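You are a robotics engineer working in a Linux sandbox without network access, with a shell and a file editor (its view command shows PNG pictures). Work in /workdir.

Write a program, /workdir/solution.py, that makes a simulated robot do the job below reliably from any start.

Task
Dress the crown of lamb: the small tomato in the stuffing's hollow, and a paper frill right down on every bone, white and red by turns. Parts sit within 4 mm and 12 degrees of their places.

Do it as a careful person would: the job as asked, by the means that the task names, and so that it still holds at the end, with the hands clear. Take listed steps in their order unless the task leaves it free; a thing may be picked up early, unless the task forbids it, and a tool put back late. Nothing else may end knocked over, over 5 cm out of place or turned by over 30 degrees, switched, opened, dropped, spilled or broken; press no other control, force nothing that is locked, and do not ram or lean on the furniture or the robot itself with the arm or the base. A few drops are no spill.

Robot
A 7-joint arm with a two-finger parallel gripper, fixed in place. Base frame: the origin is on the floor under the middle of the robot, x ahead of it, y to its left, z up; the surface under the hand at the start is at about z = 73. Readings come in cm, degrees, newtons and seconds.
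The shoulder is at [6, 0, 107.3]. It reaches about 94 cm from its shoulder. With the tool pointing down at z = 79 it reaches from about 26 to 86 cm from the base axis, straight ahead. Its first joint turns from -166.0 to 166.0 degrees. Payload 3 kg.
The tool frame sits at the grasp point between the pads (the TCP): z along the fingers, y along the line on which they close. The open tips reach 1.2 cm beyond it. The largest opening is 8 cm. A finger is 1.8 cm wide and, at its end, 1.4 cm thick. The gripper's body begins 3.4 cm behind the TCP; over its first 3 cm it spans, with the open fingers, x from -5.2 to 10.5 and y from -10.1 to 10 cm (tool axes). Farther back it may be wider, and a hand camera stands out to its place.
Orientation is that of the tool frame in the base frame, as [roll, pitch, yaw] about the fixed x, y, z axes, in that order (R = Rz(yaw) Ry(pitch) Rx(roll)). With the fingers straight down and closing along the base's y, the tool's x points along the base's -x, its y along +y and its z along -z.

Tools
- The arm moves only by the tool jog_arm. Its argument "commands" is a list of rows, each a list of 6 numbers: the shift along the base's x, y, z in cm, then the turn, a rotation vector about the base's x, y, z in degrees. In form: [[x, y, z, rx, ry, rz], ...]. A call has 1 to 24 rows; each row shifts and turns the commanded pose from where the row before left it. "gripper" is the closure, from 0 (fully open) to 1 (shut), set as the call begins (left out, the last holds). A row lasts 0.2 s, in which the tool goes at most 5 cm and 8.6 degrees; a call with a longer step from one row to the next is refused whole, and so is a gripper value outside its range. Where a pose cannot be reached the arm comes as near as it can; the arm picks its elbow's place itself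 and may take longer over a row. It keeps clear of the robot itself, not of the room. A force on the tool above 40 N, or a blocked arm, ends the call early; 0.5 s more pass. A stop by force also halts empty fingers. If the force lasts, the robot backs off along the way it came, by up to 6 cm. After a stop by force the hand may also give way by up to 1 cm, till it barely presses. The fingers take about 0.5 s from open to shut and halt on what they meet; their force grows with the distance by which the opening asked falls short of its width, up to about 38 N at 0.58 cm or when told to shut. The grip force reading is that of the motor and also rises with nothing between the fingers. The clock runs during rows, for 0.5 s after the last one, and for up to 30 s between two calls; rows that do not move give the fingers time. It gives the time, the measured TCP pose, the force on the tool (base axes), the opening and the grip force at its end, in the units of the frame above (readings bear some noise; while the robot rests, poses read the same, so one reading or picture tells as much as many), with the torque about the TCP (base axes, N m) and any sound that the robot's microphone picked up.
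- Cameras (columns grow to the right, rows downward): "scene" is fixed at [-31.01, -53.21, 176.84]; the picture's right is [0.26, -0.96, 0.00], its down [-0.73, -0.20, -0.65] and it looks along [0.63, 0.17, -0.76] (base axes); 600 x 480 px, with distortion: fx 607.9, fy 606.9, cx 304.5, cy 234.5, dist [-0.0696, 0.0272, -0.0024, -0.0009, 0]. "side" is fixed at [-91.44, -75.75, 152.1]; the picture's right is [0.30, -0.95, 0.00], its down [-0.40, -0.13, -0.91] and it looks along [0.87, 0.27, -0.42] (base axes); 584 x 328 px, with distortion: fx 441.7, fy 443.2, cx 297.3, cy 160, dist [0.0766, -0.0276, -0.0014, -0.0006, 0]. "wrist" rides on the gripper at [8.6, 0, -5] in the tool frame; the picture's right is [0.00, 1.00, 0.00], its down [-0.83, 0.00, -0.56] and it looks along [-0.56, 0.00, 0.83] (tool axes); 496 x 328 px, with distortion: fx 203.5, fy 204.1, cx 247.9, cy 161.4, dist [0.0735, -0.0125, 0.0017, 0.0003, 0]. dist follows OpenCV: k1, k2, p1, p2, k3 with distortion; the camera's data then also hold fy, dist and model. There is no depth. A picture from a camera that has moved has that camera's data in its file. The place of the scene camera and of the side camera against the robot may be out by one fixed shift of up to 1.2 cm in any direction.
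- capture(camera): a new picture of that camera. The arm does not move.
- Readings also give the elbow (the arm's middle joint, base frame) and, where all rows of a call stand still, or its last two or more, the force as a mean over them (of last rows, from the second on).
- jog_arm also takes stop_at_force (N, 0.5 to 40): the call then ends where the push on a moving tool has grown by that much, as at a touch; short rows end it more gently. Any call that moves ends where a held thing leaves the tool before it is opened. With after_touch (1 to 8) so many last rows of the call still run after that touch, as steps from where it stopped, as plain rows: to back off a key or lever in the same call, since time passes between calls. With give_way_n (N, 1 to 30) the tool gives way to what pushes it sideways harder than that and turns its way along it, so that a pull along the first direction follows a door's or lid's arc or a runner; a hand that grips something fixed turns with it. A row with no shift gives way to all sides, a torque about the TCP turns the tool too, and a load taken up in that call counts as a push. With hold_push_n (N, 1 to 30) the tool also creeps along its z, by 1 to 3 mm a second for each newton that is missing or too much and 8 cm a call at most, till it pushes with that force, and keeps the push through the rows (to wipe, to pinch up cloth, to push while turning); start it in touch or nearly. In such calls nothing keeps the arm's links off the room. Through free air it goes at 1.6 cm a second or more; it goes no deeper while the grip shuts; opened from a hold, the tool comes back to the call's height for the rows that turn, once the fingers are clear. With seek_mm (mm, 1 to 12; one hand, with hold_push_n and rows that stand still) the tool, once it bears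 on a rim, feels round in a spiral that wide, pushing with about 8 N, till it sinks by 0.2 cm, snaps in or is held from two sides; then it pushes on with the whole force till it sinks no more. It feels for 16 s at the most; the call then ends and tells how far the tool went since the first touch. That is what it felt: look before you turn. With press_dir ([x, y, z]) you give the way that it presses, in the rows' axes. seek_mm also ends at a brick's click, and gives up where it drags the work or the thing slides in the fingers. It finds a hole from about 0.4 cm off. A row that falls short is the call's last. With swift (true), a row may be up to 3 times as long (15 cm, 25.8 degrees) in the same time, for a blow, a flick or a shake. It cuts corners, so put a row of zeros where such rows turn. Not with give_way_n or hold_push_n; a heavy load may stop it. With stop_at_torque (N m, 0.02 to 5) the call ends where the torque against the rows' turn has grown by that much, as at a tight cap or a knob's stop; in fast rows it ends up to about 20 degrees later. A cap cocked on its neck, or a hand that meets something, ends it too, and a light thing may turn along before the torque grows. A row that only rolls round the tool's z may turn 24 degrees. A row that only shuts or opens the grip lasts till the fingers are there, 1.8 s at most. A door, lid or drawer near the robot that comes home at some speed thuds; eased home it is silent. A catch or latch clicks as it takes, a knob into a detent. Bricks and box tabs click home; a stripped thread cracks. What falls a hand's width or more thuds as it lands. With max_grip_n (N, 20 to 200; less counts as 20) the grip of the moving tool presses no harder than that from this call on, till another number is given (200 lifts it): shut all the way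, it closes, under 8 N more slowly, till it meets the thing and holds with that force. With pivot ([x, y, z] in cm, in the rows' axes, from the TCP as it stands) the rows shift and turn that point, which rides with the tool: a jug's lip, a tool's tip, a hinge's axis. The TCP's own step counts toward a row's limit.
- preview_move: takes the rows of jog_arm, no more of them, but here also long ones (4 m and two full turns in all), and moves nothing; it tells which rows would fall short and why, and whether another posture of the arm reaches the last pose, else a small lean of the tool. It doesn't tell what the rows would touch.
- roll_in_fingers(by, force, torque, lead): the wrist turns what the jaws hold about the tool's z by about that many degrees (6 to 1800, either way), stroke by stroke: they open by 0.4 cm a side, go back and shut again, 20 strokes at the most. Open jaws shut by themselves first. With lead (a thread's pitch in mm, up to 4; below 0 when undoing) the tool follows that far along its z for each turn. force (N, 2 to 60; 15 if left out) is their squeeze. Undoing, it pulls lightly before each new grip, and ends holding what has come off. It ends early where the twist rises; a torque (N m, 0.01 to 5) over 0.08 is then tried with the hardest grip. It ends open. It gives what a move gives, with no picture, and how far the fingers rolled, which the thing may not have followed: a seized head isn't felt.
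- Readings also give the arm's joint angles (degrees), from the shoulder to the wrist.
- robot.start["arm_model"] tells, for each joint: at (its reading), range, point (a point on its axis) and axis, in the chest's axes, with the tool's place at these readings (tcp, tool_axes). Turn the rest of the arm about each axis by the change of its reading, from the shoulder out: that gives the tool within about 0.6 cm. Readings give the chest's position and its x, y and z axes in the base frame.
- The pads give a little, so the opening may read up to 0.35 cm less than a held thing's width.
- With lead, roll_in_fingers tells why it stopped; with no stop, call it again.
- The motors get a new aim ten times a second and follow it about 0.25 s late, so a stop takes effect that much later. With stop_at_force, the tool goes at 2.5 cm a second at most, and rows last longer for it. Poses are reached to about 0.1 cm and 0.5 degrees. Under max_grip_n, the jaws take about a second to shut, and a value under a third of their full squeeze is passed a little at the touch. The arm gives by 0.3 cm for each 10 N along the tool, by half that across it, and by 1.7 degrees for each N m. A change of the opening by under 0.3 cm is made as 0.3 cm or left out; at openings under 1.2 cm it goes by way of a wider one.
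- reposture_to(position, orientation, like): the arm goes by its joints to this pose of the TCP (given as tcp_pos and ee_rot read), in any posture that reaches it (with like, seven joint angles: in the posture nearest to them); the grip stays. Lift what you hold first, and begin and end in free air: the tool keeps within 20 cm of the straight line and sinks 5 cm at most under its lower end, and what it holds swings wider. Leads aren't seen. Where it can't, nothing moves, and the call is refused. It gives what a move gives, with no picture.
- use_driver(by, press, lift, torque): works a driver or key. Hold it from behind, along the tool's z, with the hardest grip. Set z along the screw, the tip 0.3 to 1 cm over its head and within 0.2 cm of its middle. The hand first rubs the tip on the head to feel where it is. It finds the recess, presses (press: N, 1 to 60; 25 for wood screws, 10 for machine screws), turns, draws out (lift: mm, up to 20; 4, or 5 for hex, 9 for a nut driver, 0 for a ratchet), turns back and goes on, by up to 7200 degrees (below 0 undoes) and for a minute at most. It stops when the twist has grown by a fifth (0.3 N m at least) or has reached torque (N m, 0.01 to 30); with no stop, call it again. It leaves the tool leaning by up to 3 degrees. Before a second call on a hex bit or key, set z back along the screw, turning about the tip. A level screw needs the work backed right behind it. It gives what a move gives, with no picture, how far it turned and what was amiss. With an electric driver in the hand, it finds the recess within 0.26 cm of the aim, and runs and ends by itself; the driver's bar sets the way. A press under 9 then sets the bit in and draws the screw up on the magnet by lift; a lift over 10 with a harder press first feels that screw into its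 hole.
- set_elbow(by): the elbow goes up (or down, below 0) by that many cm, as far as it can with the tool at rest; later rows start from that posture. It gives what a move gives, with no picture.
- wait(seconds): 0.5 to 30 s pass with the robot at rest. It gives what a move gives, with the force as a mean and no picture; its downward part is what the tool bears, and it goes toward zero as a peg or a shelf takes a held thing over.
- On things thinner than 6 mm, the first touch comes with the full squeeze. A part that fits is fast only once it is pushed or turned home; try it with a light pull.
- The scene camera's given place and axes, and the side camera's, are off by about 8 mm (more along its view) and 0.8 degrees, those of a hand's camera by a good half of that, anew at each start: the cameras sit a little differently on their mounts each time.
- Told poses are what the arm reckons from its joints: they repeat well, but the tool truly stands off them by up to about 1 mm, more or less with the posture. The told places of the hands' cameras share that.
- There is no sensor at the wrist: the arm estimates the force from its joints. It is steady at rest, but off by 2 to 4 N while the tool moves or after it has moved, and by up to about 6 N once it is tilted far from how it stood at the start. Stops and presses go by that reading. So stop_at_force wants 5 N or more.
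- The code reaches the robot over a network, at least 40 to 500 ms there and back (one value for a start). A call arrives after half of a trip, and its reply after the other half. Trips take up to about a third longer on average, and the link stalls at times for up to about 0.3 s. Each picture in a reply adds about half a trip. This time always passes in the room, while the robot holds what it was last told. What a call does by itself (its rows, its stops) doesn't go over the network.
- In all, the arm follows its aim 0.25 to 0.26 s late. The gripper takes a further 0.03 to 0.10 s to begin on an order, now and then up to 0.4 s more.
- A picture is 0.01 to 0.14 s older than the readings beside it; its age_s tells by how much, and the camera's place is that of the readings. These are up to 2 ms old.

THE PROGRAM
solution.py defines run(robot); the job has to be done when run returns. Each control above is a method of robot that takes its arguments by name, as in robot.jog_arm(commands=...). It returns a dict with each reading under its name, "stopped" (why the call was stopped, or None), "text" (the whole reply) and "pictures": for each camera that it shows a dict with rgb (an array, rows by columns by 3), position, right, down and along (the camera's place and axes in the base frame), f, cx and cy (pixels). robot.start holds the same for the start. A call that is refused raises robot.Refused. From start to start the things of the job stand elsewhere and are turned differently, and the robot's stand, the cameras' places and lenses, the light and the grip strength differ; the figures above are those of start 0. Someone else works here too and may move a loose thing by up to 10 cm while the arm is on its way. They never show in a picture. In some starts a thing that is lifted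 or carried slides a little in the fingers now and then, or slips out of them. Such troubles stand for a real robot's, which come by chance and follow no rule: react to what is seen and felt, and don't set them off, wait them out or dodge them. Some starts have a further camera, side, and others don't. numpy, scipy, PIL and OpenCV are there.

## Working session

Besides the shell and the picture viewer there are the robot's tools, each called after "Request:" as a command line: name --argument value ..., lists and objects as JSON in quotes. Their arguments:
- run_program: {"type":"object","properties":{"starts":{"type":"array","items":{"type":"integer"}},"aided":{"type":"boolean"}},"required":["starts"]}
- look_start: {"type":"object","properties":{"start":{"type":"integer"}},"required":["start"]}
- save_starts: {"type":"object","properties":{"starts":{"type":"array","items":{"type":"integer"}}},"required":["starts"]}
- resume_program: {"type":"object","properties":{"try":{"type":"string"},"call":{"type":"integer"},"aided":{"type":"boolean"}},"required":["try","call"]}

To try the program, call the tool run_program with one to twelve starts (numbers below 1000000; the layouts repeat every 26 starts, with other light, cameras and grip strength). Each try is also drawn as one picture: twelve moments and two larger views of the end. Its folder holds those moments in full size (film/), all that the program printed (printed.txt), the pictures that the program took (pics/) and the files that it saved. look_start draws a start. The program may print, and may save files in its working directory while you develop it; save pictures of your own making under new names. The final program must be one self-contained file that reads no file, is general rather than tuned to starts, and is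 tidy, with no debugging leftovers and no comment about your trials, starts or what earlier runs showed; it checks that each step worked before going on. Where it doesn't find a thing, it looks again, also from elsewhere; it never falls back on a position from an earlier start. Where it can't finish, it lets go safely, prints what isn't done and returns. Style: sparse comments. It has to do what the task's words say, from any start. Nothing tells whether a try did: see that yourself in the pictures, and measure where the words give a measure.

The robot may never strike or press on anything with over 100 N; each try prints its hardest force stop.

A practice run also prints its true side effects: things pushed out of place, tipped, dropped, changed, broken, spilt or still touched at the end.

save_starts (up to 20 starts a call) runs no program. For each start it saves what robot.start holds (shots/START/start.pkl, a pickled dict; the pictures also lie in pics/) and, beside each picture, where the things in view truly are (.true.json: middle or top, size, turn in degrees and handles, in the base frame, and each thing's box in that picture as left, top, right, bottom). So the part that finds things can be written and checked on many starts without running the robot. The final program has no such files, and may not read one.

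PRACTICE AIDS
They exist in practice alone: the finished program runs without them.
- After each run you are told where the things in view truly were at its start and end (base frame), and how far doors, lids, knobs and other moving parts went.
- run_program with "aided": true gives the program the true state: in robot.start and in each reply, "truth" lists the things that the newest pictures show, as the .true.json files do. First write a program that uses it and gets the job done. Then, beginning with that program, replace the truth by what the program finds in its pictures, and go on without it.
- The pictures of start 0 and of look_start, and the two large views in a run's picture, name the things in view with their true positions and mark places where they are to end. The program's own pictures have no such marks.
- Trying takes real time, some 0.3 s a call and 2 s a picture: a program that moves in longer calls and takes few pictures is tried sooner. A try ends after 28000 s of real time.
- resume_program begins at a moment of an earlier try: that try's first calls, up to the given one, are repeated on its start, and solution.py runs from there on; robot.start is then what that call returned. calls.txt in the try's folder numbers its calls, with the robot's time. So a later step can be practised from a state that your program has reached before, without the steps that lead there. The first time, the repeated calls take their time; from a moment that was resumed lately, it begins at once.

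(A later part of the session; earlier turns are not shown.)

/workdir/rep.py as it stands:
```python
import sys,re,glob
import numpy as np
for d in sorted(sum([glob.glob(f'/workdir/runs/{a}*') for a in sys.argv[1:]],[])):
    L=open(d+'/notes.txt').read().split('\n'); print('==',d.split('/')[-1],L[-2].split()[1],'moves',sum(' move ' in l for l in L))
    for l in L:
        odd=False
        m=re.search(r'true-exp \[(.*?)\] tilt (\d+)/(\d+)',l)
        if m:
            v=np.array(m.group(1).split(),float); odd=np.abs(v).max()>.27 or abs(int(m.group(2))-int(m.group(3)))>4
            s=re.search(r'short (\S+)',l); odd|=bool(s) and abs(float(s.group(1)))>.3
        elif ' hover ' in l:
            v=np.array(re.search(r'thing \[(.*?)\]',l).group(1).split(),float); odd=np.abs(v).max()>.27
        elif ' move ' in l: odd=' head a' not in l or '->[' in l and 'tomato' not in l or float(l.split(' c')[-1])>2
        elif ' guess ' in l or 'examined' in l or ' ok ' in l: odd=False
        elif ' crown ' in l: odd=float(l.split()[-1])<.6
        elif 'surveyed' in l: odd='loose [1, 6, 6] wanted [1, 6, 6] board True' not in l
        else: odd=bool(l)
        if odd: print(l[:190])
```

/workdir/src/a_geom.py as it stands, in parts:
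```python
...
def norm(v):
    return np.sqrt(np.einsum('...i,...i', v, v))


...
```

Request:
run_program --starts '[12,18,19,20,21,22,23,25]' --aided true

```text
start 12: the program ran to its end; ended at 918 s after 455 calls; force stops 0; side effects: none; picture: runs/020_start12/film.png
truly, at the start (base frame, cm): paper frill middle [54.0, 36.7, 76.4], turned 107.0 degrees; paper frill middle [65.0, 40.2, 76.4], turned 107.0 degrees; paper frill middle [35.5, 20.7, 75.4], turned -30.0 degrees; paper frill middle [66.7, 34.8, 76.4], turned 107.0 degrees; paper frill middle [57.3, 26.1, 76.4], turned 107.0 degrees; paper frill middle [68.4, 29.5, 76.4], turned 107.0 degrees; paper frill middle [59.5, 38.5, 76.4], turned 107.0 degrees; paper frill middle [75.0, 47.4, 74.1], turned -119.0 degrees; paper frill middle [61.2, 33.1, 76.4], turned 107.0 degrees; paper frill middle [72.2, 36.6, 76.4], turned 107.0 degrees; paper frill middle [65.3, 23.2, 74.1], turned -138.0 degrees; paper frill middle [73.9, 31.2, 76.4], turned 107.0 degrees; small tomato middle [51.5, -11.6, 74.8], turned 83.0 degrees; lamb crown roast middle [64.5, 7.0, 80.5], turned -90.0 degrees; serving platter middle [64.5, 7.0, 74.0], turned 90.0 degrees; frill board middle [63.9, 34.0, 74.3], turned -73.0 degrees
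truly, at the end (base frame, cm): paper frill middle [68.5, -0.2, 86.7], turned 164.0 degrees; paper frill middle [57.3, 2.8, 86.7], turned -172.0 degrees; paper frill middle [56.2, 7.0, 86.7], turned -90.0 degrees; paper frill middle [71.6, 11.1, 86.7], turned 78.0 degrees; paper frill middle [60.3, 14.2, 86.7], turned 161.0 degrees; paper frill middle [71.5, 2.8, 86.7], turned 78.0 degrees; paper frill middle [72.8, 6.9, 86.7], turned -45.0 degrees; paper frill middle [57.3, 11.1, 86.7], turned -171.0 degrees; paper frill middle [68.6, 14.2, 86.7], turned 86.0 degrees; paper frill middle [64.4, 15.1, 86.7], turned 137.0 degrees; paper frill middle [60.3, -0.2, 86.7], turned 141.0 degrees; paper frill middle [64.5, -1.3, 86.7], turned 116.0 degrees; small tomato middle [64.4, 6.8, 83.9], turned -74.0 degrees; lamb crown roast middle [64.5, 7.0, 80.5], turned -90.0 degrees; serving platter middle [64.5, 7.0, 74.0], turned 90.0 degrees; crown roast leaflet middle [90.9, 9.1, 86.3], turned -92.0 degrees
The crown is dressed.

start 18: the program ran to its end; ended at 625 s after 335 calls; force stops 0; side effects: none; picture: runs/020_start18/film.png
truly, at the start (base frame, cm): paper frill middle [61.8, -15.7, 76.4], turned 45.0 degrees; paper frill middle [70.0, -23.9, 76.4], turned 45.0 degrees; paper frill middle [51.1, -12.6, 75.4], turned -172.0 degrees; paper frill middle [66.0, -27.9, 76.4], turned 45.0 degrees; paper frill middle [48.9, -21.6, 75.4], turned -148.0 degrees; paper frill middle [62.1, -31.8, 76.4], turned 45.0 degrees; paper frill middle [64.0, -18.9, 76.4], turned 132.0 degrees; paper frill middle [67.9, -13.1, 75.4], turned -127.0 degrees; paper frill middle [61.9, -23.8, 76.4], turned 45.0 degrees; paper frill middle [70.1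, -32.0, 76.4], turned 45.0 degrees; paper frill middle [58.0, -27.7, 76.4], turned 45.0 degrees; paper frill middle [66.2, -35.9, 76.4], turned 45.0 degrees; small tomato middle [21.5, -40.0, 74.8], turned -63.0 degrees; lamb crown roast middle [47.0, -44.2, 80.5], turned -135.0 degrees; serving platter middle [47.0, -44.2, 74.0], turned 45.0 degrees; frill board middle [64.0, -25.8, 74.3], turned -135.0 degrees
truly, at the end (base frame, cm): paper frill middle [55.0, -42.1, 86.7], turned 48.0 degrees; paper frill middle [39.0, -42.0, 86.7], turned 61.0 degrees; paper frill middle [41.1, -38.4, 86.7], turned 105.0 degrees; paper frill middle [55.0, -46.3, 86.7], turned 47.0 degrees; paper frill middle [52.9, -50.1, 86.7], turned -96.0 degrees; paper frill middle [49.1, -52.2, 86.7], turned 136.0 degrees; paper frill middle [44.9, -52.2, 86.7], turned 169.0 degrees; paper frill middle [44.9, -36.4, 86.7], turned -170.0 degrees; paper frill middle [49.2, -36.2, 86.7], turned 82.0 degrees; paper frill middle [41.1, -50.0, 86.7], turned 59.0 degrees; paper frill middle [39.0, -46.3, 86.7], turned 48.0 degrees; paper frill middle [52.8, -38.3, 86.7], turned -17.0 degrees; small tomato middle [47.1, -44.1, 83.9], turned -78.0 degrees; lamb crown roast middle [47.0, -44.2, 80.5], turned -135.0 degrees; serving platter middle [47.0, -44.2, 74.0], turned 45.0 degrees; crown roast leaflet middle [64.3, -63.3, 86.3], turned -135.0 degrees
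The crown is dressed.

start 19: the program ran to its end; ended at 606 s after 367 calls; force stops 0; side effects: none; picture: runs/020_start19/film.png
truly, at the start (base frame, cm): paper frill middle [21.4, 61.8, 76.4], turned 138.0 degrees; paper frill middle [29.2, 70.3, 76.4], turned 138.0 degrees; paper frill middle [25.5, 58.0, 76.4], turned 138.0 degrees; paper frill middle [33.3, 66.6, 76.4], turned 138.0 degrees; paper frill middle [23.8, 37.9, 75.4], turned 104.0 degrees; paper frill middle [37.5, 62.8, 76.4], turned 138.0 degrees; paper frill middle [25.3, 66.1, 76.4], turned 138.0 degrees; paper frill middle [42.2, 79.4, 75.4], turned 146.0 degrees; paper frill middle [29.4, 62.3, 76.4], turned 138.0 degrees; paper frill middle [37.2, 70.9, 76.4], turned 138.0 degrees; paper frill middle [33.6, 58.5, 76.4], turned 138.0 degrees; paper frill middle [41.4, 67.1, 76.4], turned 138.0 degrees; small tomato middle [52.4, 23.6, 74.8], turned 153.0 degrees; frill board middle [31.4, 64.4, 74.3], turned -42.0 degrees
truly, at the end (base frame, cm): paper frill middle [57.2, 52.8, 86.7], turned 53.0 degrees; paper frill middle [59.3, 49.1, 86.7], turned 85.0 degrees; paper frill middle [59.3, 44.8, 86.7], turned -168.0 degrees; paper frill middle [43.4, 44.9, 86.7], turned 123.0 degrees; paper frill middle [45.5, 41.2, 86.7], turned 134.0 degrees; paper frill middle [53.5, 54.9, 86.7], turned -132.0 degrees; paper frill middle [43.3, 49.2, 86.7], turned 160.0 degrees; paper frill middle [49.2, 39.1, 86.7], turned 55.0 degrees; paper frill middle [49.2, 55.0, 86.7], turned 131.0 degrees; paper frill middle [57.1, 41.1, 86.7], turned 171.0 degrees; paper frill middle [53.5, 39.0, 86.7], turned 133.0 degrees; paper frill middle [45.4, 52.8, 86.7], turned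 171.0 degrees; small tomato middle [51.3, 46.9, 83.9], turned -35.0 degrees; lamb crown roast middle [51.3, 47.0, 80.5], turned -45.0 degrees; serving platter middle [51.3, 47.0, 74.0], turned 135.0 degrees; crown roast leaflet middle [68.0, 66.2, 86.3], turned -45.0 degrees
The crown is dressed.

start 20: the program ran to its end; ended at 686 s after 372 calls; force stops 0; side effects: none; picture: runs/020_start20/film.png
truly, at the start (base frame, cm): paper frill middle [24.8, 46.8, 75.4], turned 40.0 degrees; paper frill middle [36.4, 67.1, 76.4], turned 136.0 degrees; paper frill middle [32.4, 54.8, 76.4], turned 136.0 degrees; paper frill middle [40.4, 63.2, 76.4], turned 136.0 degrees; paper frill middle [37.0, 36.8, 75.4], turned -75.0 degrees; paper frill middle [43.3, 59.0, 76.4], turned 76.0 degrees; paper frill middle [19.2, 60.1, 75.4], turned 132.0 degrees; paper frill middle [26.5, 66.3, 75.4], turned -169.0 degrees; paper frill middle [36.4, 59.0, 76.4], turned 136.0 degrees; paper frill middle [44.4, 67.4, 76.4], turned 136.0 degrees; paper frill middle [40.5, 55.2, 76.4], turned 136.0 degrees; paper frill middle [48.5, 63.5, 76.4], turned 136.0 degrees; small tomato middle [71.9, 32.3, 74.8], turned 153.0 degrees
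truly, at the end (base frame, cm): paper frill middle [60.7, 49.3, 86.7], turned -13.0 degrees; paper frill middle [56.9, 51.3, 86.7], turned 99.0 degrees; paper frill middle [46.8, 45.6, 86.7], turned -155.0 degrees; paper frill middle [46.8, 41.4, 86.7], turned 105.0 degrees; paper frill middle [62.8, 41.3, 86.7], turned 40.0 degrees; paper frill middle [60.7, 37.6, 86.7], turned 122.0 degrees; paper frill middle [48.9, 37.6, 86.7], turned 131.0 degrees; paper frill middle [62.7, 45.6, 86.7], turned 129.0 degrees; paper frill middle [52.6, 51.5, 86.7], turned 130.0 degrees; paper frill middle [52.7, 35.5, 86.7], turned -7.0 degrees; paper frill middle [57.0, 35.5, 86.7], turned 22.0 degrees; paper frill middle [48.9, 49.3, 86.7], turned 177.0 degrees; small tomato middle [54.7, 43.5, 83.9], turned 33.0 degrees; lamb crown roast middle [54.8, 43.5, 80.5], turned -45.0 degrees; serving platter middle [54.8, 43.5, 74.0], turned 135.0 degrees; crown roast leaflet middle [62.8, 73.2, 86.3], turned -50.0 degrees
The crown is dressed.

start 21: the program ran to its end; ended at 1085 s after 695 calls; force stops 0; side effects: none; picture: runs/020_start21/film.png
truly, at the start (base frame, cm): paper frill middle [54.8, 32.6, 76.4], turned 90.0 degrees; paper frill middle [65.0, 32.9, 76.4], turned 174.0 degrees; paper frill middle [54.8, 27.0, 76.4], turned 90.0 degrees; paper frill middle [66.4, 27.0, 76.4], turned 90.0 degrees; paper frill middle [37.9, 15.5, 75.4], turned 24.0 degrees; paper frill middle [66.4, 21.4, 76.4], turned 90.0 degrees; paper frill middle [60.6, 32.6, 76.4], turned 90.0 degrees; paper frill middle [85.4, 34.1, 75.4], turned -162.0 degrees; paper frill middle [60.6, 27.0, 76.4], turned 90.0 degrees; paper frill middle [72.2, 27.0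, 76.4], turned 90.0 degrees; paper frill middle [60.6, 21.4, 76.4], turned 90.0 degrees; paper frill middle [72.2, 21.4, 76.4], turned 90.0 degrees; small tomato middle [46.1, -4.9, 74.8], turned -15.0 degrees; drip cup middle [53.7, -26.1, 74.8], turned 90.0 degrees; drip cup middle [53.7, -33.2, 74.8], turned 90.0 degrees; drip cup middle [61.3, -26.1, 74.8], turned 90.0 degrees
truly, at the end (base frame, cm): paper frill middle [60.5, 9.2, 86.7], turned 136.0 degrees; paper frill middle [57.4, -2.0, 86.7], turned 172.0 degrees; paper frill middle [68.7, 9.1, 86.7], turned -129.0 degrees; paper frill middle [71.6, -2.1, 86.7], turned -178.0 degrees; paper frill middle [56.3, 2.1, 86.7], turned -38.0 degrees; paper frill middle [71.7, 6.2, 86.7], turned 83.0 degrees; paper frill middle [72.8, 2.0, 86.7], turned -140.0 degrees; paper frill middle [85.4, 34.1, 75.4], turned -162.0 degrees; paper frill middle [68.5, -5.1, 86.7], turned 136.0 degrees; paper frill middle [64.5, 10.3, 86.7], turned 112.0 degrees; paper frill middle [60.4, -5.1, 86.7], turned 83.0 degrees; paper frill middle [64.5, -6.1, 86.7], turned 112.0 degrees; small tomato middle [64.5, 2.1, 83.9], turned -45.0 degrees; crown roast leaflet middle [89.4, 7.8, 86.3], turned -90.0 degrees; frill board middle [63.5, 27.0, 74.3], turned -90.0 degrees; lamb crown roast middle [64.5, 2.0, 80.5], turned -90.0 degrees
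Looking again: no free way leads there.
Looking again: no free way leads there.
Looking again: no free way leads there.
Looking again: no free way leads there.
Looking again: no free way leads there.
Looking again: no free way leads there.
Not done: 1 of the bones have no frill right down.

start 22: the program ran to its end; ended at 744 s after 454 calls; force stops 0; side effects: crown tomato broken; picture: runs/020_start22/film.png
truly, at the start (base frame, cm): paper frill middle [26.3, 65.3, 76.4], turned 135.0 degrees; paper frill middle [34.5, 73.5, 76.4], turned 135.0 degrees; paper frill middle [23.2, 52.9, 75.4], turned 64.0 degrees; paper frill middle [38.5, 69.6, 76.4], turned 135.0 degrees; paper frill middle [35.2, 49.6, 74.1], turned -97.0 degrees; paper frill middle [42.4, 65.6, 76.4], turned 135.0 degrees; paper frill middle [30.4, 69.4, 76.4], turned 135.0 degrees; paper frill middle [26.2, 74.5, 75.4], turned -89.0 degrees; paper frill middle [33.9, 64.3, 76.4], turned -137.0 degrees; paper frill middle [40.9, 73.3, 76.4], turned -91.0 degrees; paper frill middle [40.0, 59.9, 76.4], turned -59.0 degrees; paper frill middle [46.5, 69.7, 76.4], turned 135.0 degrees; small tomato middle [51.1, 26.4, 74.8], turned -87.0 degrees; lamb crown roast middle [54.8, 50.6, 80.5], turned -45.0 degrees
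truly, at the end (base frame, cm): paper frill middle [62.8, 48.4, 86.7], turned -37.0 degrees; paper frill middle [49.0, 56.4, 86.7], turned -75.0 degrees; paper frill middle [52.7, 58.6, 86.7], turned 156.0 degrees; paper frill middle [46.8, 48.4, 86.7], turned -165.0 degrees; paper frill middle [60.6, 56.3, 86.7], turned 43.0 degrees; paper frill middle [60.6, 44.7, 86.7], turned 167.0 degrees; paper frill middle [48.9, 44.7, 86.7], turned -154.0 degrees; paper frill middle [56.8, 58.5, 86.7], turned 136.0 degrees; paper frill middle [46.8, 52.7, 86.7], turned -76.0 degrees; paper frill middle [52.6, 42.6, 86.7], turned 34.0 degrees; paper frill middle [56.9, 42.5, 86.7], turned -37.0 degrees; paper frill middle [62.7, 52.6, 86.7], turned -142.0 degrees; small tomato middle [54.6, 50.4, 83.9], turned 54.0 degrees; lamb crown roast middle [54.8, 50.6, 80.5], turned -45.0 degrees; serving platter middle [54.8, 50.6, 74.0], turned 135.0 degrees; crown roast leaflet middle [66.6, 76.6, 86.3], turned -41.0 degrees
Looking again: a thing slipped out of the fingers.
The crown is dressed.

start 23: the program ran to its end; ended at 2441 s after 1424 calls; force stops 0; side effects: none; picture: runs/020_start23/film.png
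truly, at the start (base frame, cm): paper frill middle [56.1, 27.7, 76.4], turned 90.0 degrees; paper frill middle [62.9, 35.5, 75.4], turned 67.0 degrees; paper frill middle [56.1, 22.1, 76.4], turned 90.0 degrees; paper frill middle [67.7, 22.2, 76.4], turned 90.0 degrees; paper frill middle [46.5, 6.6, 75.4], turned 44.0 degrees; paper frill middle [68.2, 15.4, 76.4], turned -164.0 degrees; paper frill middle [54.9, 33.9, 75.4], turned -103.0 degrees; paper frill middle [80.0, 32.8, 75.4], turned -170.0 degrees; paper frill middle [61.9, 22.2, 76.4], turned 90.0 degrees; paper frill middle [73.5, 22.2, 76.4], turned 90.0 degrees; paper frill middle [62.1, 11.7, 75.0], turned -2.0 degrees; paper frill middle [73.5, 16.6, 76.4], turned 90.0 degrees; small tomato middle [62.7, -21.3, 74.8], turned 101.0 degrees; lamb crown roast middle [64.5, -3.0, 80.5], turned -90.0 degrees; serving platter middle [64.5, -3.0, 74.0], turned 90.0 degrees
truly, at the end (base frame, cm): paper frill middle [64.6, 5.3, 86.7], turned 113.0 degrees; paper frill middle [56.2, -3.0, 86.7], turned -9.0 degrees; paper frill middle [64.5, -11.3, 86.7], turned 1.0 degrees; paper frill middle [68.6, 4.2, 86.7], turned 105.0 degrees; paper frill middle [71.7, -7.1, 86.7], turned 137.0 degrees; paper frill middle [60.3, 4.2, 86.7], turned -89.0 degrees; paper frill middle [57.3, 1.1, 86.7], turned -68.0 degrees; paper frill middle [68.5, -10.0, 86.7], turned 77.0 degrees; paper frill middle [71.7, 1.1, 86.7], turned 68.0 degrees; paper frill middle [72.7, -3.0, 86.7], turned 39.0 degrees; paper frill middle [62.1, 11.7, 75.0], turned -2.0 degrees; paper frill middle [60.3, -10.1, 86.7], turned -143.0 degrees; small tomato middle [64.4, -3.0, 83.9], turned -146.0 degrees; heater rod middle [71.5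, -33.7, 81.3], turned 90.0 degrees; glass tube middle [71.5, -40.7, 80.7], turned 90.0 degrees; drip cup middle [61.3, -38.2, 74.8], turned 90.0 degrees
Looking again: the crown is no longer where it was.
Looking again: a thing is no longer where it was.
Not done: 1 of the bones have no frill right down.

start 25: the program ran to its end; ended at 894 s after 520 calls; force stops 0; side effects: none; picture: runs/020_start25/film.png
truly, at the start (base frame, cm): paper frill middle [44.2, 21.4, 75.4], turned 52.0 degrees; paper frill middle [67.5, 34.4, 75.4], turned -150.0 degrees; paper frill middle [55.2, 22.3, 76.4], turned 88.0 degrees; paper frill middle [66.7, 21.8, 76.4], turned 88.0 degrees; paper frill middle [57.9, 10.5, 74.1], turned -40.0 degrees; paper frill middle [66.5, 16.2, 76.4], turned 88.0 degrees; paper frill middle [56.9, 34.9, 75.4], turned 148.0 degrees; paper frill middle [72.9, 34.9, 75.4], turned 130.0 degrees; paper frill middle [60.9, 22.1, 76.4], turned 88.0 degrees; paper frill middle [72.5, 21.6, 76.4], turned 88.0 degrees; paper frill middle [60.7, 16.5, 76.4], turned 88.0 degrees; paper frill middle [72.3, 16.0, 76.4], turned 88.0 degrees; small tomato middle [55.4, -22.7, 74.8], turned 64.0 degrees; frill board middle [63.8, 22.0, 74.3], turned -92.0 degrees; lamb crown roast middle [64.5, -3.0, 80.5], turned -90.0 degrees; serving platter middle [64.5, -3.0, 74.0], turned 90.0 degrees
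truly, at the end (base frame, cm): paper frill middle [68.7, -10.2, 86.7], turned 58.0 degrees; paper frill middle [57.5, 1.1, 86.7], turned 176.0 degrees; paper frill middle [72.8, -3.1, 86.7], turned 160.0 degrees; paper frill middle [71.7, -7.1, 86.7], turned -163.0 degrees; paper frill middle [56.3, -3.1, 86.7], turned 134.0 degrees; paper frill middle [64.5, -11.3, 86.7], turned 127.0 degrees; paper frill middle [60.5, 4.1, 86.7], turned 150.0 degrees; paper frill middle [57.4, -7.0, 86.7], turned 141.0 degrees; paper frill middle [60.4, -10.2, 86.7], turned 88.0 degrees; paper frill middle [64.5, 5.3, 86.7], turned 127.0 degrees; paper frill middle [68.7, 4.2, 86.7], turned 89.0 degrees; paper frill middle [71.7, 1.1, 86.7], turned 81.0 degrees; small tomato middle [64.6, -3.1, 83.9], turned -127.0 degrees; lamb crown roast middle [64.5, -3.0, 80.5], turned -90.0 degrees; serving platter middle [64.5, -3.0, 74.0], turned 90.0 degrees; crown roast leaflet middle [93.2, 5.6, 86.3], turned -90.0 degrees
Looking again: a thing slipped out of the fingers.
Looking again: the hand met something on its way down.
The crown is dressed.
```

```bash
cd /workdir && python rep.py 020 | grep -v "row 1[0-9]: the force" | cut -c1-170 | head -150
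```

```text
== 020_start12 t914/877 moves 15
 178 t328/317 move white [65.2 23.1 74.1] ax[ 0.3  -0.95  0.12] tube a-90 t7/7 ->[44.  26.9 74.2] c5.6
 291 t581/568 arrived true-exp [ 0.   -0.    0.44] tilt 16/16 gap 2.39 f 8.6
 293 t584/571 entered true-exp [-0.06  0.04  0.45] tilt 16/16 gap 2.39 f 8.4
 313 t628/635 move red [74.7 47.3 74.1] ax[ 0.81 -0.58  0.12] skew-39 a59 t32/21 ->[ 34.8 -31.1  74.2] c8.5
 321 t657/652 gripped true-exp [-0.25 -0.37  0.18] tilt 82/83 gap 2.5 f 4.1
 325 t669/666 arrived true-exp [-0.06 -0.19  0.4 ] tilt 73/83 gap 2.46 f 3.5
 422 t844/820 surveyed loose [0, 1, 0] wanted [0, 1, 0] board True clutter 345
== 020_start18 t621/573 moves 13
== 020_start19 t602/577 moves 14
  92 t139/141 move tomato [51.6 46.8 83.9] ax[0. 0. 1.] head a0 t0/0 ->[51.4 47.  84.1] c3.3
== 020_start20 t682/621 moves 13
== 020_start21 t1084/958 moves 18
 311 t520/503 move red [85.4 34.2 75.4] ax[-0. -0.  1.] skew-28 a0 t28/28 ->[ 38.6 -29.9  75.6] c5.2
 311 t526/506 TROUBLE no free way leads there
 380 t617/580 surveyed loose [0, 0, 1] wanted [0, 0, 1] board True clutter 580
 380 t617/586 move red [85.4 34.2 75.4] ax[-0. -0.  1.] skew-28 a0 t28/28 ->[ 38.6 -29.9  75.6] c5.2
 380 t625/590 TROUBLE no free way leads there
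 451 t723/670 surveyed loose [0, 0, 1] wanted [0, 0, 1] board True clutter 1007
 451 t723/677 move red [85.4 34.2 75.4] ax[-0. -0.  1.] skew-28 a0 t28/28 ->[ 38.6 -29.9  75.6] c5.2
 451 t731/681 TROUBLE no free way leads there
 522 t830/765 surveyed loose [0, 0, 1] wanted [0, 0, 1] board True clutter 1015
 522 t830/772 move red [85.4 34.2 75.4] ax[-0. -0.  1.] skew-28 a0 t28/28 ->[ 38.6 -29.9  75.6] c5.2
 522 t839/776 TROUBLE no free way leads there
 621 t961/862 surveyed loose [0, 0, 1] wanted [0, 0, 1] board True clutter 861
 621 t961/869 move red [85.5 34.2 75.4] ax[-0. -0.  1.] skew-28 a0 t28/28 ->[ 38.6 -29.9  75.6] c5.3
 621 t972/875 TROUBLE no free way leads there
 693 t1076/948 surveyed loose [0, 0, 1] wanted [0, 0, 1] board True clutter 1077
 693 t1076/954 move red [85.4 34.2 75.4] ax[-0. -0.  1.] skew-28 a0 t28/28 ->[ 38.6 -29.9  75.6] c5.2
 693 t1084/958 TROUBLE no free way leads there
== 020_start22 t740/704 moves 15
 100 t151/149 move tomato [54.5 50.4 84. ] ax[0. 0. 1.] head a0 t0/0 ->[54.7 50.6 84.1] c3.2
   call 108 jog_arm stopped in row 1: the held thing left the tool;  at [54.51, 50.42, 84.75] []
 109 t170/161 TROUBLE a thing slipped out of the fingers
 180 t264/252 surveyed loose [0, 6, 6] wanted [0, 6, 6] board True clutter 516
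 278 t427/427 move white [35.1 49.7 74.1] ax[ 0.82 -0.56  0.12] head a90 t7/7 ->[57.5 12.  74.2] c4.1
== 020_start23 t2432/1949 moves 16
 220 t376/338 surveyed loose [1, 5, 6] wanted [1, 6, 6] board True clutter 2050
 250 t431/380 move tomato [64.1 -2.8 83.9] ax[0. 0. 1.] head a0 t0/0 ->[64.3 -2.9 84.1] c3.4Traceback (most recent call last):
  File "/workdir/rep.py", line 15, in <module>
    elif ' crown ' in l: odd=float(l.split()[-1])<.6
                             ~~~~~^^^^^^^^^^^^^^^
ValueError: could not convert string to float: 'was'
```

```bash
cd /workdir && sed -i "s/elif ' crown ' in l: odd/elif ' crown [' in l: odd/" rep.py && python rep.py 020_start23 020_start25 | grep -v "row 1[0-9]: the force" | cut -c1-170 | head -70; grep -n -B3 -A14 "move tomato" runs/020_start22/notes.txt | cut -c1-160 | head -50
```

```text
== 020_start23 t2432/1949 moves 16
 220 t376/338 surveyed loose [1, 5, 6] wanted [1, 6, 6] board True clutter 2050
 250 t431/380 move tomato [64.1 -2.8 83.9] ax[0. 0. 1.] head a0 t0/0 ->[64.3 -2.9 84.1] c3.4
 404 t704/636 TROUBLE the crown is no longer where it was
 642 t1129/951 surveyed loose [0, 0, 5] wanted [0, 1, 5] board True clutter 2025
 682 t1202/1023 hover thing [-0.28  0.14  0.  ] seen [-0.17  0.13  0.  ] share 0.62 fill 1.0
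 713 t1252/1082 move red [79.8 32.9 75.4] ax[-0. -0.  1.] skew-28 a-7 t29/29 ->[ 36.3 -34.9  75.6] c4.1
 976 t1718/1419 surveyed loose [0, 0, 0] wanted [0, 1, 0] board True clutter 989
1045 t1815/1491 surveyed loose [0, 1, 0] wanted [0, 1, 0] board True clutter 537
1045 t1815/1496 move white [62.  11.9 75.1] ax[ 0.2   0.72 -0.67] tube a-90 t42/7 ->[ 35.5 -36.3  74.2] c5.2
1048 t1826/1502 TROUBLE a thing is no longer where it was
1125 t1936/1586 surveyed loose [0, 1, 0] wanted [0, 1, 0] board True clutter 535
1347 t2319/1864 surveyed loose [0, 0, 0] wanted [0, 1, 0] board True clutter 1290
1423 t2432/1949 surveyed loose [0, 1, 0] wanted [0, 1, 0] board True clutter 496
== 020_start25 t890/816 moves 16
   call 77 jog_arm stopped in row 7: the held thing left the tool;  at [55.52, -22.62, 81.32] []
  76 t117/126 TROUBLE a thing slipped out of the fingers
 271 t461/438 move white [58.  10.5 74.1] ax[-0.59 -0.8   0.12] skew79 a92 t42/42 ->[ 37.  -33.1  74.2] c8.5
 275 t485/449 TROUBLE the hand met something on its way down
 347 t588/529 surveyed loose [0, 1, 6] wanted [0, 1, 6] board True clutter 671
 366 t632/581 move white [58.  10.5 74.1] ax[-0.58 -0.8   0.12] skew-65 a-85 t12/12 ->[ 37.  -33.1  74.2] c6.7
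 440 t764/705 arrived true-exp [-0.28  0.03  0.07] tilt 16/16 gap 2.39 f 6.8
12-  62 t67/87   guess red [46.5 70.1 76.2] [ 0.19  0.05 -0.98] share 0.42
13-  69 t93/106   examined white [35.  49.6 74.1] [ 0.82 -0.56  0.12] 0.55
14-  69 t93/107 surveyed loose [1, 6, 6] wanted [1, 6, 6] board True clutter 511
15:  69 t93/108 move tomato [51.1 26.4 74.7] ax[0. 0. 1.] head a0 t0/0 ->[54.7 50.6 84.1] c1.4
16-  73 t105/114 hover thing [-0.03 -0.04 -0.07] seen [ 0.05  0.06 -0.07] share 0.62 fill 0.74
17-  78 t111/118 gripped true-exp [ 0.08 -0.01 -0.12] tilt 0/0 gap 4.37 f 2.5
18-  83 t123/128 arrived true-exp [ 0.08 -0.02 -0.06] tilt 0/0 gap 4.37 f 3.4
19- 100 t151/149 crown [54.68 50.54 14.81 54.67 50.57] [-0.11 -0.22  1.11 -0.48 -0.39  0.03] 0.77
20- 100 t151/149  ok tomato share 0.74 off [-0.2  -0.11  0.06]
21: 100 t151/149 move tomato [54.5 50.4 84. ] ax[0. 0. 1.] head a0 t0/0 ->[54.7 50.6 84.1] c3.2
22- 104 t161/155 hover thing [-0.13 -0.06  0.06] seen [-0.27 -0.08  0.06] share 0.46 fill 0.58
23-   call 108 jog_arm stopped in row 1: the held thing left the tool;  at [54.51, 50.42, 84.75] []
24- 109 t168/159 gripped true-exp [-0.07 -0.05  0.05] tilt 2/0 gap 3.88 f 19.4
25- 109 t170/161 TROUBLE a thing slipped out of the fingers
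26- 124 t191/175 crown [54.67 50.54 14.81 54.66 50.57] [-0.1  -0.23  1.1  -0.47 -0.38  0.03] 0.76
27- 124 t191/175  ok tomato share 0.71 off [-0.18 -0.13 -0.01]
28- 173 t238/225  ok board score 0.85
29- 173 t238/233   guess white [35.  49.7 74.1] [ 0.83 -0.55  0.12] share 0.84
30- 173 t238/233   guess white [35.1 49.7 74.1] [-0.84  0.53  0.12] share 0.46
31- 173 t238/236   guess red [42.6 66.  74.8] [-0.18 -0.22  0.96] share 0.59
32- 173 t238/236   guess red [26.3 73.5 78. ] [-0.09  0.66 -0.75] share 0.52
33- 173 t238/236   guess red [42.4 65.7 76.5] [ 0.15  0.03 -0.99] share 0.51
34- 173 t238/236   guess red [34.5 73.8 75.6] [-0.07 -0.22  0.97] share 0.46
35- 173 t238/236   guess red [46.6 70.1 76.1] [ 0.19  0.01 -0.98] share 0.44
```

```bash
cd /workdir && sed -n '72,78p;103,111p' runs/020_start22/calls.txt | cut -c1-330; echo; sed -n '70,80p' runs/020_start25/calls.txt | cut -c1-330; grep -A6 "move tomato" runs/020_start25/notes.txt | cut -c1-160; ls runs/020_start22; grep -h -A3 "move tomato" runs/01[6-9]*/notes.txt runs/020*/notes.txt | grep -v "^--" | grep -v hover | grep -E "gripped|left the tool" | cut -c1-120
```

```text
72 104.7 s jog_arm
73 104.8 s capture
74 108.2 s jog_arm
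75 109.0 s jog_arm
76 109.8 s jog_arm
77 110.8 s jog_arm
78 110.9 s capture
103 161.1 s jog_arm
104 161.2 s capture
105 164.7 s jog_arm
106 165.6 s jog_arm
107 166.4 s jog_arm
108 167.6 s jog_arm
109 167.6 s capture
110 169.9 s jog_arm
111 171.5 s jog_arm

70 107.2 s jog_arm
71 107.4 s capture
72 110.9 s jog_arm
73 111.8 s jog_arm
74 112.6 s jog_arm
75 113.6 s jog_arm
76 113.7 s capture
77 115.5 s jog_arm
78 116.6 s jog_arm
79 120.8 s jog_arm
80 121.1 s capture
  67 t99/115 move tomato [ 55.5 -22.8  74.8] ax[0. 0. 1.] head a0 t0/0 ->[64.6 -3.1 84.1] c1.4
  71 t107/120 hover thing [ 0.08 -0.06  0.03] seen [ 0.1  -0.19  0.03] share 0.81 fill 0.67
  76 t114/124 gripped true-exp [ 0.05 -0.01  0.01] tilt 0/0 gap 4.37 f 3.7
   call 77 jog_arm stopped in row 7: the held thing left the tool;  at [55.52, -22.62, 81.32] []
  76 t117/126 TROUBLE a thing slipped out of the fingers
  90 t138/140 crown [64.6  -3.08 -0.2  64.6  -3.08] [ 0.03 -0.04  0.45 -0.63  0.16  0.43] 0.75
  90 t138/140  ok tomato share 0 off [0. 0. 0.]
--
 145 t216/223 move tomato [ 56.2 -22.6  74.8] ax[0. 0. 1.] head a0 t0/0 ->[64.6 -3.1 84.1] c1.4
 149 t227/230 hover thing [ 0.06 -0.02  0.02] seen [ 0.06 -0.12  0.02] share 0.81 fill 0.67
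 152 t231/233 gripped true-exp [ 0.05 -0.05  0.02] tilt 0/0 gap 4.36 f 2.6
 156 t242/244 arrived true-exp [-0.01  0.01  0.04] tilt 0/0 gap 4.37 f 2.5
 172 t270/267 crown [64.6  -3.09 -0.19 64.6  -3.07] [ 0.03 -0.05  0.44 -0.63  0.16  0.43] 0.75
 172 t270/267  ok tomato share 0.81 off [ 0.07 -0.09  0.  ]
 172 t270/279 move white [60.8 16.4 76.4] ax[-0. -0.  1.] head a0 t0/16 ->2 c0.0
calls.txt
film
film.png
log.pkl
notes.txt
pics
printed.txt
solution.py
  72 t106/79 gripped true-exp [-0.   -0.01 -0.02] tilt 0/0 gap 4.32 f 6.0
  70 t115/83 gripped true-exp [-0.05 -0.07  0.02] tilt 0/0 gap 4.38 f 3.0
  92 t147/154 gripped true-exp [0.08 0.07 0.06] tilt 1/0 gap 4.42 f 3.1
  81 t122/130 gripped true-exp [0.06 0.04 0.09] tilt 0/0 gap 4.41 f 2.8
 102 t164/172 gripped true-exp [ 0.01 -0.03  0.07] tilt 1/0 gap 4.38 f 1.5
 173 t303/299 gripped true-exp [-0.01  0.01  0.05] tilt 1/0 gap 4.38 f 3.1
   call 69 jog_arm stopped=stopped in row 4: the held thing left the tool; the commanded pose is now the measured one so
  70 t112/125 gripped true-exp [-0.21  0.01 -0.04] tilt 0/0 gap 4.11 f 17.9
  79 t146/146 gripped true-exp [0.07 0.04 0.26] tilt 1/0 gap 4.38 f 2.8
  69 t128/127 gripped true-exp [0.05 0.02 0.01] tilt 0/0 gap 4.39 f 2.9
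  83 t132/135 gripped true-exp [-0.06  0.01 -0.06] tilt 0/0 gap 4.41 f 2.2
  70 t121/140 gripped true-exp [ 0.02 -0.06  0.07] tilt 0/0 gap 4.38 f 3.1
  78 t121/154 gripped true-exp [ 0.04 -0.03  0.04] tilt 0/0 gap 4.4 f 3.2
 154 t294/304 gripped true-exp [-0.08 -0.02  0.  ] tilt 0/0 gap 4.43 f 2.8
  77 t122/130 gripped true-exp [-0.16 -0.07  0.04] tilt 0/0 gap 4.37 f 3.0
  82 t149/167 gripped true-exp [-0.04  0.05  0.04] tilt 0/0 gap 4.38 f 2.3
 422 t788/690 gripped true-exp [-0.11 -0.01  0.03] tilt 1/0 gap 4.41 f 3.0
  80 t118/152 gripped true-exp [-0.01  0.1   0.04] tilt 0/0 gap 4.37 f 3.1
  72 t102/139 gripped true-exp [ 0.08  0.03 -0.02] tilt 0/0 gap 4.44 f 2.1
 102 t158/187 gripped true-exp [-0.1   0.04  0.08] tilt 1/0 gap 4.44 f 2.3
  82 t138/130 gripped true-exp [-0.07 -0.05  0.06] tilt 0/0 gap 4.4 f 2.1
  70 t119/123 gripped true-exp [0.12 0.07 0.16] tilt 0/0 gap 4.38 f 2.9
  72 t101/112 gripped true-exp [-0.19 -0.02  0.11] tilt 0/0 gap 4.39 f 2.1
 100 t156/151 gripped true-exp [ 0.17 -0.02  0.01] tilt 1/0 gap 4.39 f 3.2
 106 t171/153 gripped true-exp [0.01 0.   0.02] tilt 0/0 gap 4.37 f 3.3
  77 t116/121 gripped true-exp [ 0.07 -0.03  0.03] tilt 0/0 gap 4.41 f 2.7
  78 t111/118 gripped true-exp [ 0.08 -0.01 -0.12] tilt 0/0 gap 4.37 f 2.5
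   call 108 jog_arm stopped in row 1: the held thing left the tool;  at [54.51, 50.42, 84.75] []
 109 t168/159 gripped true-exp [-0.07 -0.05  0.05] tilt 2/0 gap 3.88 f 19.4
 229 t391/347 gripped true-exp [ 0.08 -0.1   0.09] tilt 0/0 gap 4.4 f 3.3
 257 t446/389 gripped true-exp [-0.19  0.    0.02] tilt 1/0 gap 4.37 f 2.4
  76 t114/124 gripped true-exp [ 0.05 -0.01  0.01] tilt 0/0 gap 4.37 f 3.7
   call 77 jog_arm stopped in row 7: the held thing left the tool;  at [55.52, -22.62, 81.32] []
 152 t231/233 gripped true-exp [ 0.05 -0.05  0.02] tilt 0/0 gap 4.36 f 2.6
```

```bash
cd /workdir && cat > solution.py <<'EOF'
def run(robot):
    def g(gap,show=True,**k):
        r=robot.jog_arm(commands=[[0.0]*6],gripper=1-gap/8,**k)
        T=[t for t in r.get('truth',[]) if 'tomato' in t['name']]
        if show: print(gap,r['t'],r['finger_gap'],r['grasp_force'],r['ft_force'],r['stopped'])
        return r
    print(robot.start['finger_gap'],robot.start['tcp_pos'])
    r=g(4.33); print(r['text'])
    r=robot.wait(seconds=1); print(r['finger_gap'],r['grasp_force'])
EOF
```

```text
(no output)
```

Request:
resume_program --try "020_start22" --call 107 --aided true

```text
start 22: the program ran to its end; ended at 169 s after 2 calls; force stops 0; side effects: crown tomato broken; crown tomato is still touched; picture: runs/021_start22/film.png
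truly, at the start (base frame, cm): paper frill middle [26.3, 65.3, 76.4], turned 135.0 degrees; paper frill middle [34.5, 73.5, 76.4], turned 135.0 degrees; paper frill middle [23.2, 52.9, 75.4], turned 64.0 degrees; paper frill middle [38.5, 69.6, 76.4], turned 135.0 degrees; paper frill middle [35.2, 49.6, 74.1], turned -97.0 degrees; paper frill middle [42.4, 65.6, 76.4], turned 135.0 degrees; paper frill middle [30.4, 69.4, 76.4], turned 135.0 degrees; paper frill middle [26.2, 74.5, 75.4], turned -89.0 degrees; paper frill middle [33.9, 64.3, 76.4], turned -137.0 degrees; paper frill middle [40.9, 73.3, 76.4], turned -91.0 degrees; paper frill middle [40.0, 59.9, 76.4], turned -59.0 degrees; paper frill middle [46.5, 69.7, 76.4], turned 135.0 degrees; small tomato middle [51.1, 26.4, 74.8], turned -87.0 degrees; lamb crown roast middle [54.8, 50.6, 80.5], turned -45.0 degrees
truly, at the end (base frame, cm): paper frill middle [26.3, 65.3, 76.4], turned 135.0 degrees; paper frill middle [34.5, 73.5, 76.4], turned 135.0 degrees; paper frill middle [23.2, 52.9, 75.4], turned 64.0 degrees; paper frill middle [38.5, 69.6, 76.4], turned 135.0 degrees; paper frill middle [35.2, 49.6, 74.1], turned -97.0 degrees; paper frill middle [42.4, 65.6, 76.4], turned 135.0 degrees; paper frill middle [30.4, 69.4, 76.4], turned 135.0 degrees; paper frill middle [26.2, 74.5, 75.4], turned -89.0 degrees; paper frill middle [33.9, 64.3, 76.4], turned -137.0 degrees; paper frill middle [40.9, 73.3, 76.4], turned -91.0 degrees; paper frill middle [40.0, 59.9, 76.4], turned -59.0 degrees; paper frill middle [46.5, 69.7, 76.4], turned 135.0 degrees; small tomato middle [54.6, 50.4, 83.9], turned 54.0 degrees; lamb crown roast middle [54.8, 50.6, 80.5], turned -45.0 degrees; serving platter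 middle [54.8, 50.6, 74.0], turned 135.0 degrees; frill board middle [36.4, 67.5, 74.3], turned -45.0 degrees
6.46 [54.5, 50.43, 84.76]
4.33 167.6 3.88 19.6 [-0.3, -0.1, -1.0] stopped in row 1: the held thing left the tool; the commanded pose is now the measured one
t: 167.6
tcp_pos: [54.51, 50.42, 84.77]
ee_rot: [180.0, 0.3, -157.9]
ft_force: [-0.3, -0.1, -1.0]
mean force: [-0.53, -0.13, -0.89]
ft_torque: [0.0, -0.07, 0.03]
finger_gap: 3.88
grasp_force: 19.6
joint angles: [60.8, 43.5, -17.6, 90.4, 16.0, 48.4, 15.0]
elbow: [21.6, 22.7, 124.81]
joints allow a turn about the tool's z of: [120.0, -260.0]
chest position: [-0.0, 0.01, 107.29]
chest axes: [[1.0, 0.0, 0.0], [0.0, 1.0, 0.0], [0.0, 0.0, 1.0]]
stopped in row 1: the held thing left the tool; the commanded pose is now the measured one
4.29 0.2
```

```bash
cd /workdir && cat > solution.py <<'EOF'
def run(robot):
    def g(gap,show=True,**k):
        r=robot.jog_arm(commands=[[0.0]*6],gripper=1-gap/8,**k)
        if show: print(gap,r['t'],r['finger_gap'],r['grasp_force'],r['ft_force'],r['stopped'],end=' | ')
        return r
    for gap in (4.7,4.6,4.55,4.5,4.46,4.42,4.38,4.35,4.32,4.29,4.26,4.23,4.2,4.15):
        g(gap+.75,False); r=g(gap)
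        w=robot.wait(seconds=0.5); print(w['finger_gap'],w['grasp_force'])
        if r['stopped'] or r['grasp_force']>12: break
EOF
```

```text
(no output)
```

Request:
resume_program --try "020_start22" --call 107

```text
start 22: the program ran to its end; ended at 209 s after 42 calls; force stops 0; side effects: crown tomato is still touched; picture: runs/022_start22/film.png
truly, at the start (base frame, cm): paper frill middle [26.3, 65.3, 76.4], turned 135.0 degrees; paper frill middle [34.5, 73.5, 76.4], turned 135.0 degrees; paper frill middle [23.2, 52.9, 75.4], turned 64.0 degrees; paper frill middle [38.5, 69.6, 76.4], turned 135.0 degrees; paper frill middle [35.2, 49.6, 74.1], turned -97.0 degrees; paper frill middle [42.4, 65.6, 76.4], turned 135.0 degrees; paper frill middle [30.4, 69.4, 76.4], turned 135.0 degrees; paper frill middle [26.2, 74.5, 75.4], turned -89.0 degrees; paper frill middle [33.9, 64.3, 76.4], turned -137.0 degrees; paper frill middle [40.9, 73.3, 76.4], turned -91.0 degrees; paper frill middle [40.0, 59.9, 76.4], turned -59.0 degrees; paper frill middle [46.5, 69.7, 76.4], turned 135.0 degrees; small tomato middle [51.1, 26.4, 74.8], turned -87.0 degrees; lamb crown roast middle [54.8, 50.6, 80.5], turned -45.0 degrees
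truly, at the end (base frame, cm): paper frill middle [26.3, 65.3, 76.4], turned 135.0 degrees; paper frill middle [34.5, 73.5, 76.4], turned 135.0 degrees; paper frill middle [23.2, 52.9, 75.4], turned 64.0 degrees; paper frill middle [38.5, 69.6, 76.4], turned 135.0 degrees; paper frill middle [35.2, 49.6, 74.1], turned -97.0 degrees; paper frill middle [42.4, 65.6, 76.4], turned 135.0 degrees; paper frill middle [30.4, 69.4, 76.4], turned 135.0 degrees; paper frill middle [26.2, 74.5, 75.4], turned -89.0 degrees; paper frill middle [33.9, 64.3, 76.4], turned -137.0 degrees; paper frill middle [40.9, 73.3, 76.4], turned -91.0 degrees; paper frill middle [40.0, 59.9, 76.4], turned -59.0 degrees; paper frill middle [46.5, 69.7, 76.4], turned 135.0 degrees; small tomato middle [54.6, 50.4, 83.9], turned 54.0 degrees; lamb crown roast middle [54.8, 50.6, 80.5], turned -45.0 degrees; serving platter middle [54.8, 50.6, 74.0], turned 135.0 degrees; frill board middle [36.4, 67.5, 74.3], turned -45.0 degrees
4.7 168.0 4.67 0.1 [-0.6, 0.0, -0.9] None | 4.67 0.0
4.6 171.0 4.6 0.0 [-0.4, 0.0, -0.8] None | 4.6 0.1
4.55 173.9 4.6 0.4 [-0.3, -0.1, -1.0] None | 4.6 0.2
4.5 176.8 4.52 1.1 [-0.4, -0.2, -1.0] None | 4.48 1.0
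4.46 180.1 4.33 3.9 [-0.5, -0.1, -0.8] None | 4.33 4.3
4.42 183.8 4.45 0.1 [-0.3, -0.1, -0.8] None | 4.45 0.0
4.38 186.7 4.33 0.0 [-0.3, -0.1, -0.8] None | 4.33 0.1
4.35 189.8 4.33 0.1 [-0.2, -0.1, -1.0] None | 4.33 0.0
4.32 192.8 4.33 0.0 [-0.4, -0.1, -0.6] None | 4.33 0.0
4.29 195.5 4.29 1.3 [-0.5, -0.1, -0.9] None | 4.29 1.3
4.26 198.8 4.14 4.2 [-0.5, -0.1, -1.0] None | 4.14 4.5
4.23 201.8 4.26 1.3 [-0.3, -0.2, -0.8] None | 4.26 1.7
4.2 204.5 4.22 2.3 [-0.3, -0.3, -0.8] None | 4.22 2.5
4.15 207.8 4.18 2.8 [-0.3, -0.2, -0.9] None | 4.18 3.0
```

```bash
cd /workdir && cat > solution.py <<'EOF'
import numpy as np
from scipy.spatial.transform import Rotation
def run(robot):
    S=robot.start; R=Rotation.from_euler('xyz',S['ee_rot'],degrees=True).as_matrix(); P=np.array(S['tcp_pos']); last=[S]
    def jog(rows,**k):
        r=robot.jog_arm(commands=rows,**k); r['dt']=r['t']-last[0]['t']; last[0]=r; return r
    def g(gap,**k): return jog([[0.0]*6],gripper=1-gap/8,**k)
    def to(p): 
        d=p-np.array(last[0]['tcp_pos']); n=int(np.linalg.norm(d)/2)+1; return jog([[*(d/n),0,0,0]]*n)
    def s(r): return f"{r['finger_gap']:.2f}/{r['grasp_force']:.1f}/{r['dt']:.1f}"+('!' if r['stopped'] else '')
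    to(P+[0,0,8])
    out=[]
    for gap in np.arange(4.5,4.2,-.02):
        g(6.5); out.append(f'{gap:.2f}>'+s(g(gap)))
    print('air',*out); out=[]
    g(6.5); to(P); to(P)
    for off in (0,.15,-.15,.3,-.3):
        for start in (5.1,6.5):
            g(start); to(P+off*R[:,1]); out.append(f'{off} {start}>'+s(g(4.33)))
    print(*out,sep='\n')
EOF
```

```text
(no output)
```

Request:
resume_program --try "020_start22" --call 107

```text
start 22: the program ran to its end; ended at 228 s after 64 calls; force stops 0; side effects: crown tomato broken; crown tomato is still touched; picture: runs/023_start22/film.png
truly, at the start (base frame, cm): paper frill middle [26.3, 65.3, 76.4], turned 135.0 degrees; paper frill middle [34.5, 73.5, 76.4], turned 135.0 degrees; paper frill middle [23.2, 52.9, 75.4], turned 64.0 degrees; paper frill middle [38.5, 69.6, 76.4], turned 135.0 degrees; paper frill middle [35.2, 49.6, 74.1], turned -97.0 degrees; paper frill middle [42.4, 65.6, 76.4], turned 135.0 degrees; paper frill middle [30.4, 69.4, 76.4], turned 135.0 degrees; paper frill middle [26.2, 74.5, 75.4], turned -89.0 degrees; paper frill middle [33.9, 64.3, 76.4], turned -137.0 degrees; paper frill middle [40.9, 73.3, 76.4], turned -91.0 degrees; paper frill middle [40.0, 59.9, 76.4], turned -59.0 degrees; paper frill middle [46.5, 69.7, 76.4], turned 135.0 degrees; small tomato middle [51.1, 26.4, 74.8], turned -87.0 degrees; lamb crown roast middle [54.8, 50.6, 80.5], turned -45.0 degrees
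truly, at the end (base frame, cm): paper frill middle [26.3, 65.3, 76.4], turned 135.0 degrees; paper frill middle [34.5, 73.5, 76.4], turned 135.0 degrees; paper frill middle [23.2, 52.9, 75.4], turned 64.0 degrees; paper frill middle [38.5, 69.6, 76.4], turned 135.0 degrees; paper frill middle [35.2, 49.6, 74.1], turned -97.0 degrees; paper frill middle [42.4, 65.6, 76.4], turned 135.0 degrees; paper frill middle [30.4, 69.4, 76.4], turned 135.0 degrees; paper frill middle [26.2, 74.5, 75.4], turned -89.0 degrees; paper frill middle [33.9, 64.3, 76.4], turned -137.0 degrees; paper frill middle [40.9, 73.3, 76.4], turned -91.0 degrees; paper frill middle [40.0, 59.9, 76.4], turned -59.0 degrees; paper frill middle [46.5, 69.7, 76.4], turned 135.0 degrees; small tomato middle [54.8, 50.1, 83.9], turned 58.0 degrees; lamb crown roast middle [54.8, 50.6, 80.5], turned -45.0 degrees; serving platter middle [54.8, 50.6, 74.0], turned 135.0 degrees; frill board middle [36.4, 67.5, 74.3], turned -45.0 degrees
air 4.50>4.48/0.0/1.0 4.48>4.48/0.1/1.0 4.46>4.48/0.1/0.9 4.44>4.48/0.0/1.0 4.42>4.48/0.1/1.0 4.40>4.37/0.1/1.0 4.38>4.37/0.1/1.0 4.36>4.37/0.0/1.0 4.34>4.37/0.0/1.0 4.32>4.37/0.1/0.9 4.30>4.26/0.0/1.0 4.28>4.26/0.2/1.0 4.26>4.26/0.0/1.0 4.24>4.26/0.0/1.0 4.22>4.26/0.1/1.0
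0 5.1>3.88/19.8/1.2!
0 6.5>4.29/0.2/1.0
0.15 5.1>4.29/0.2/0.8
0.15 6.5>4.29/0.0/1.2
-0.15 5.1>4.29/0.4/0.8
-0.15 6.5>4.29/0.0/1.0
0.3 5.1>4.29/0.1/0.8
0.3 6.5>4.29/0.2/1.0
-0.3 5.1>4.29/0.4/1.0
-0.3 6.5>4.29/0.0/0.9
```

```bash
cd /workdir && cat > dev/gx.py <<'EOF'
import numpy as np
from scipy.spatial.transform import Rotation
class G:
    def __init__(s,robot):
        s.r=robot; s.last=S=robot.start; s.R=Rotation.from_euler('xyz',S['ee_rot'],degrees=True).as_matrix(); s.P=np.array(S['tcp_pos'])
    def jog(s,rows,**k):
        r=s.r.jog_arm(commands=rows,**k); r['dt']=r['t']-s.last['t']; s.last=r; return r
    def g(s,gap,**k): return s.jog([[0.0]*6],gripper=1-gap/8,**k)
    def to(s,p):
        d=p-np.array(s.last['tcp_pos']); n=int(np.linalg.norm(d)/2)+1; return s.jog([[*(d/n),0,0,0]]*n)
    def spin(s,a,**k):
        n=int(abs(a)/8)+1; return s.jog([[0,0,0,0,0,a/n]]*n,**k)
def S(r): return f"{r['finger_gap']:.2f}/{r['grasp_force']:.1f}/{r['dt']:.1f}"+('!' if r['stopped'] else '')
EOF
cat dev/gx.py > solution.py; cat >> solution.py <<'EOF'
def run(robot):
    g=G(robot)
    for i in range(14):
        out=[]
        for gap in (4.62,4.55,4.5,4.45,4.4,4.35,4.3,4.25):
            g.g(gap+.75); r=g.g(gap); out.append(f'{gap}>'+S(r))
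            if r['grasp_force']>2 or r['stopped']: break
        print(i*13,*out[-4:])
        g.spin(13,gripper=1-5.5/8) if g.g(5.5) else 0
EOF
```

```text
(no output)
```

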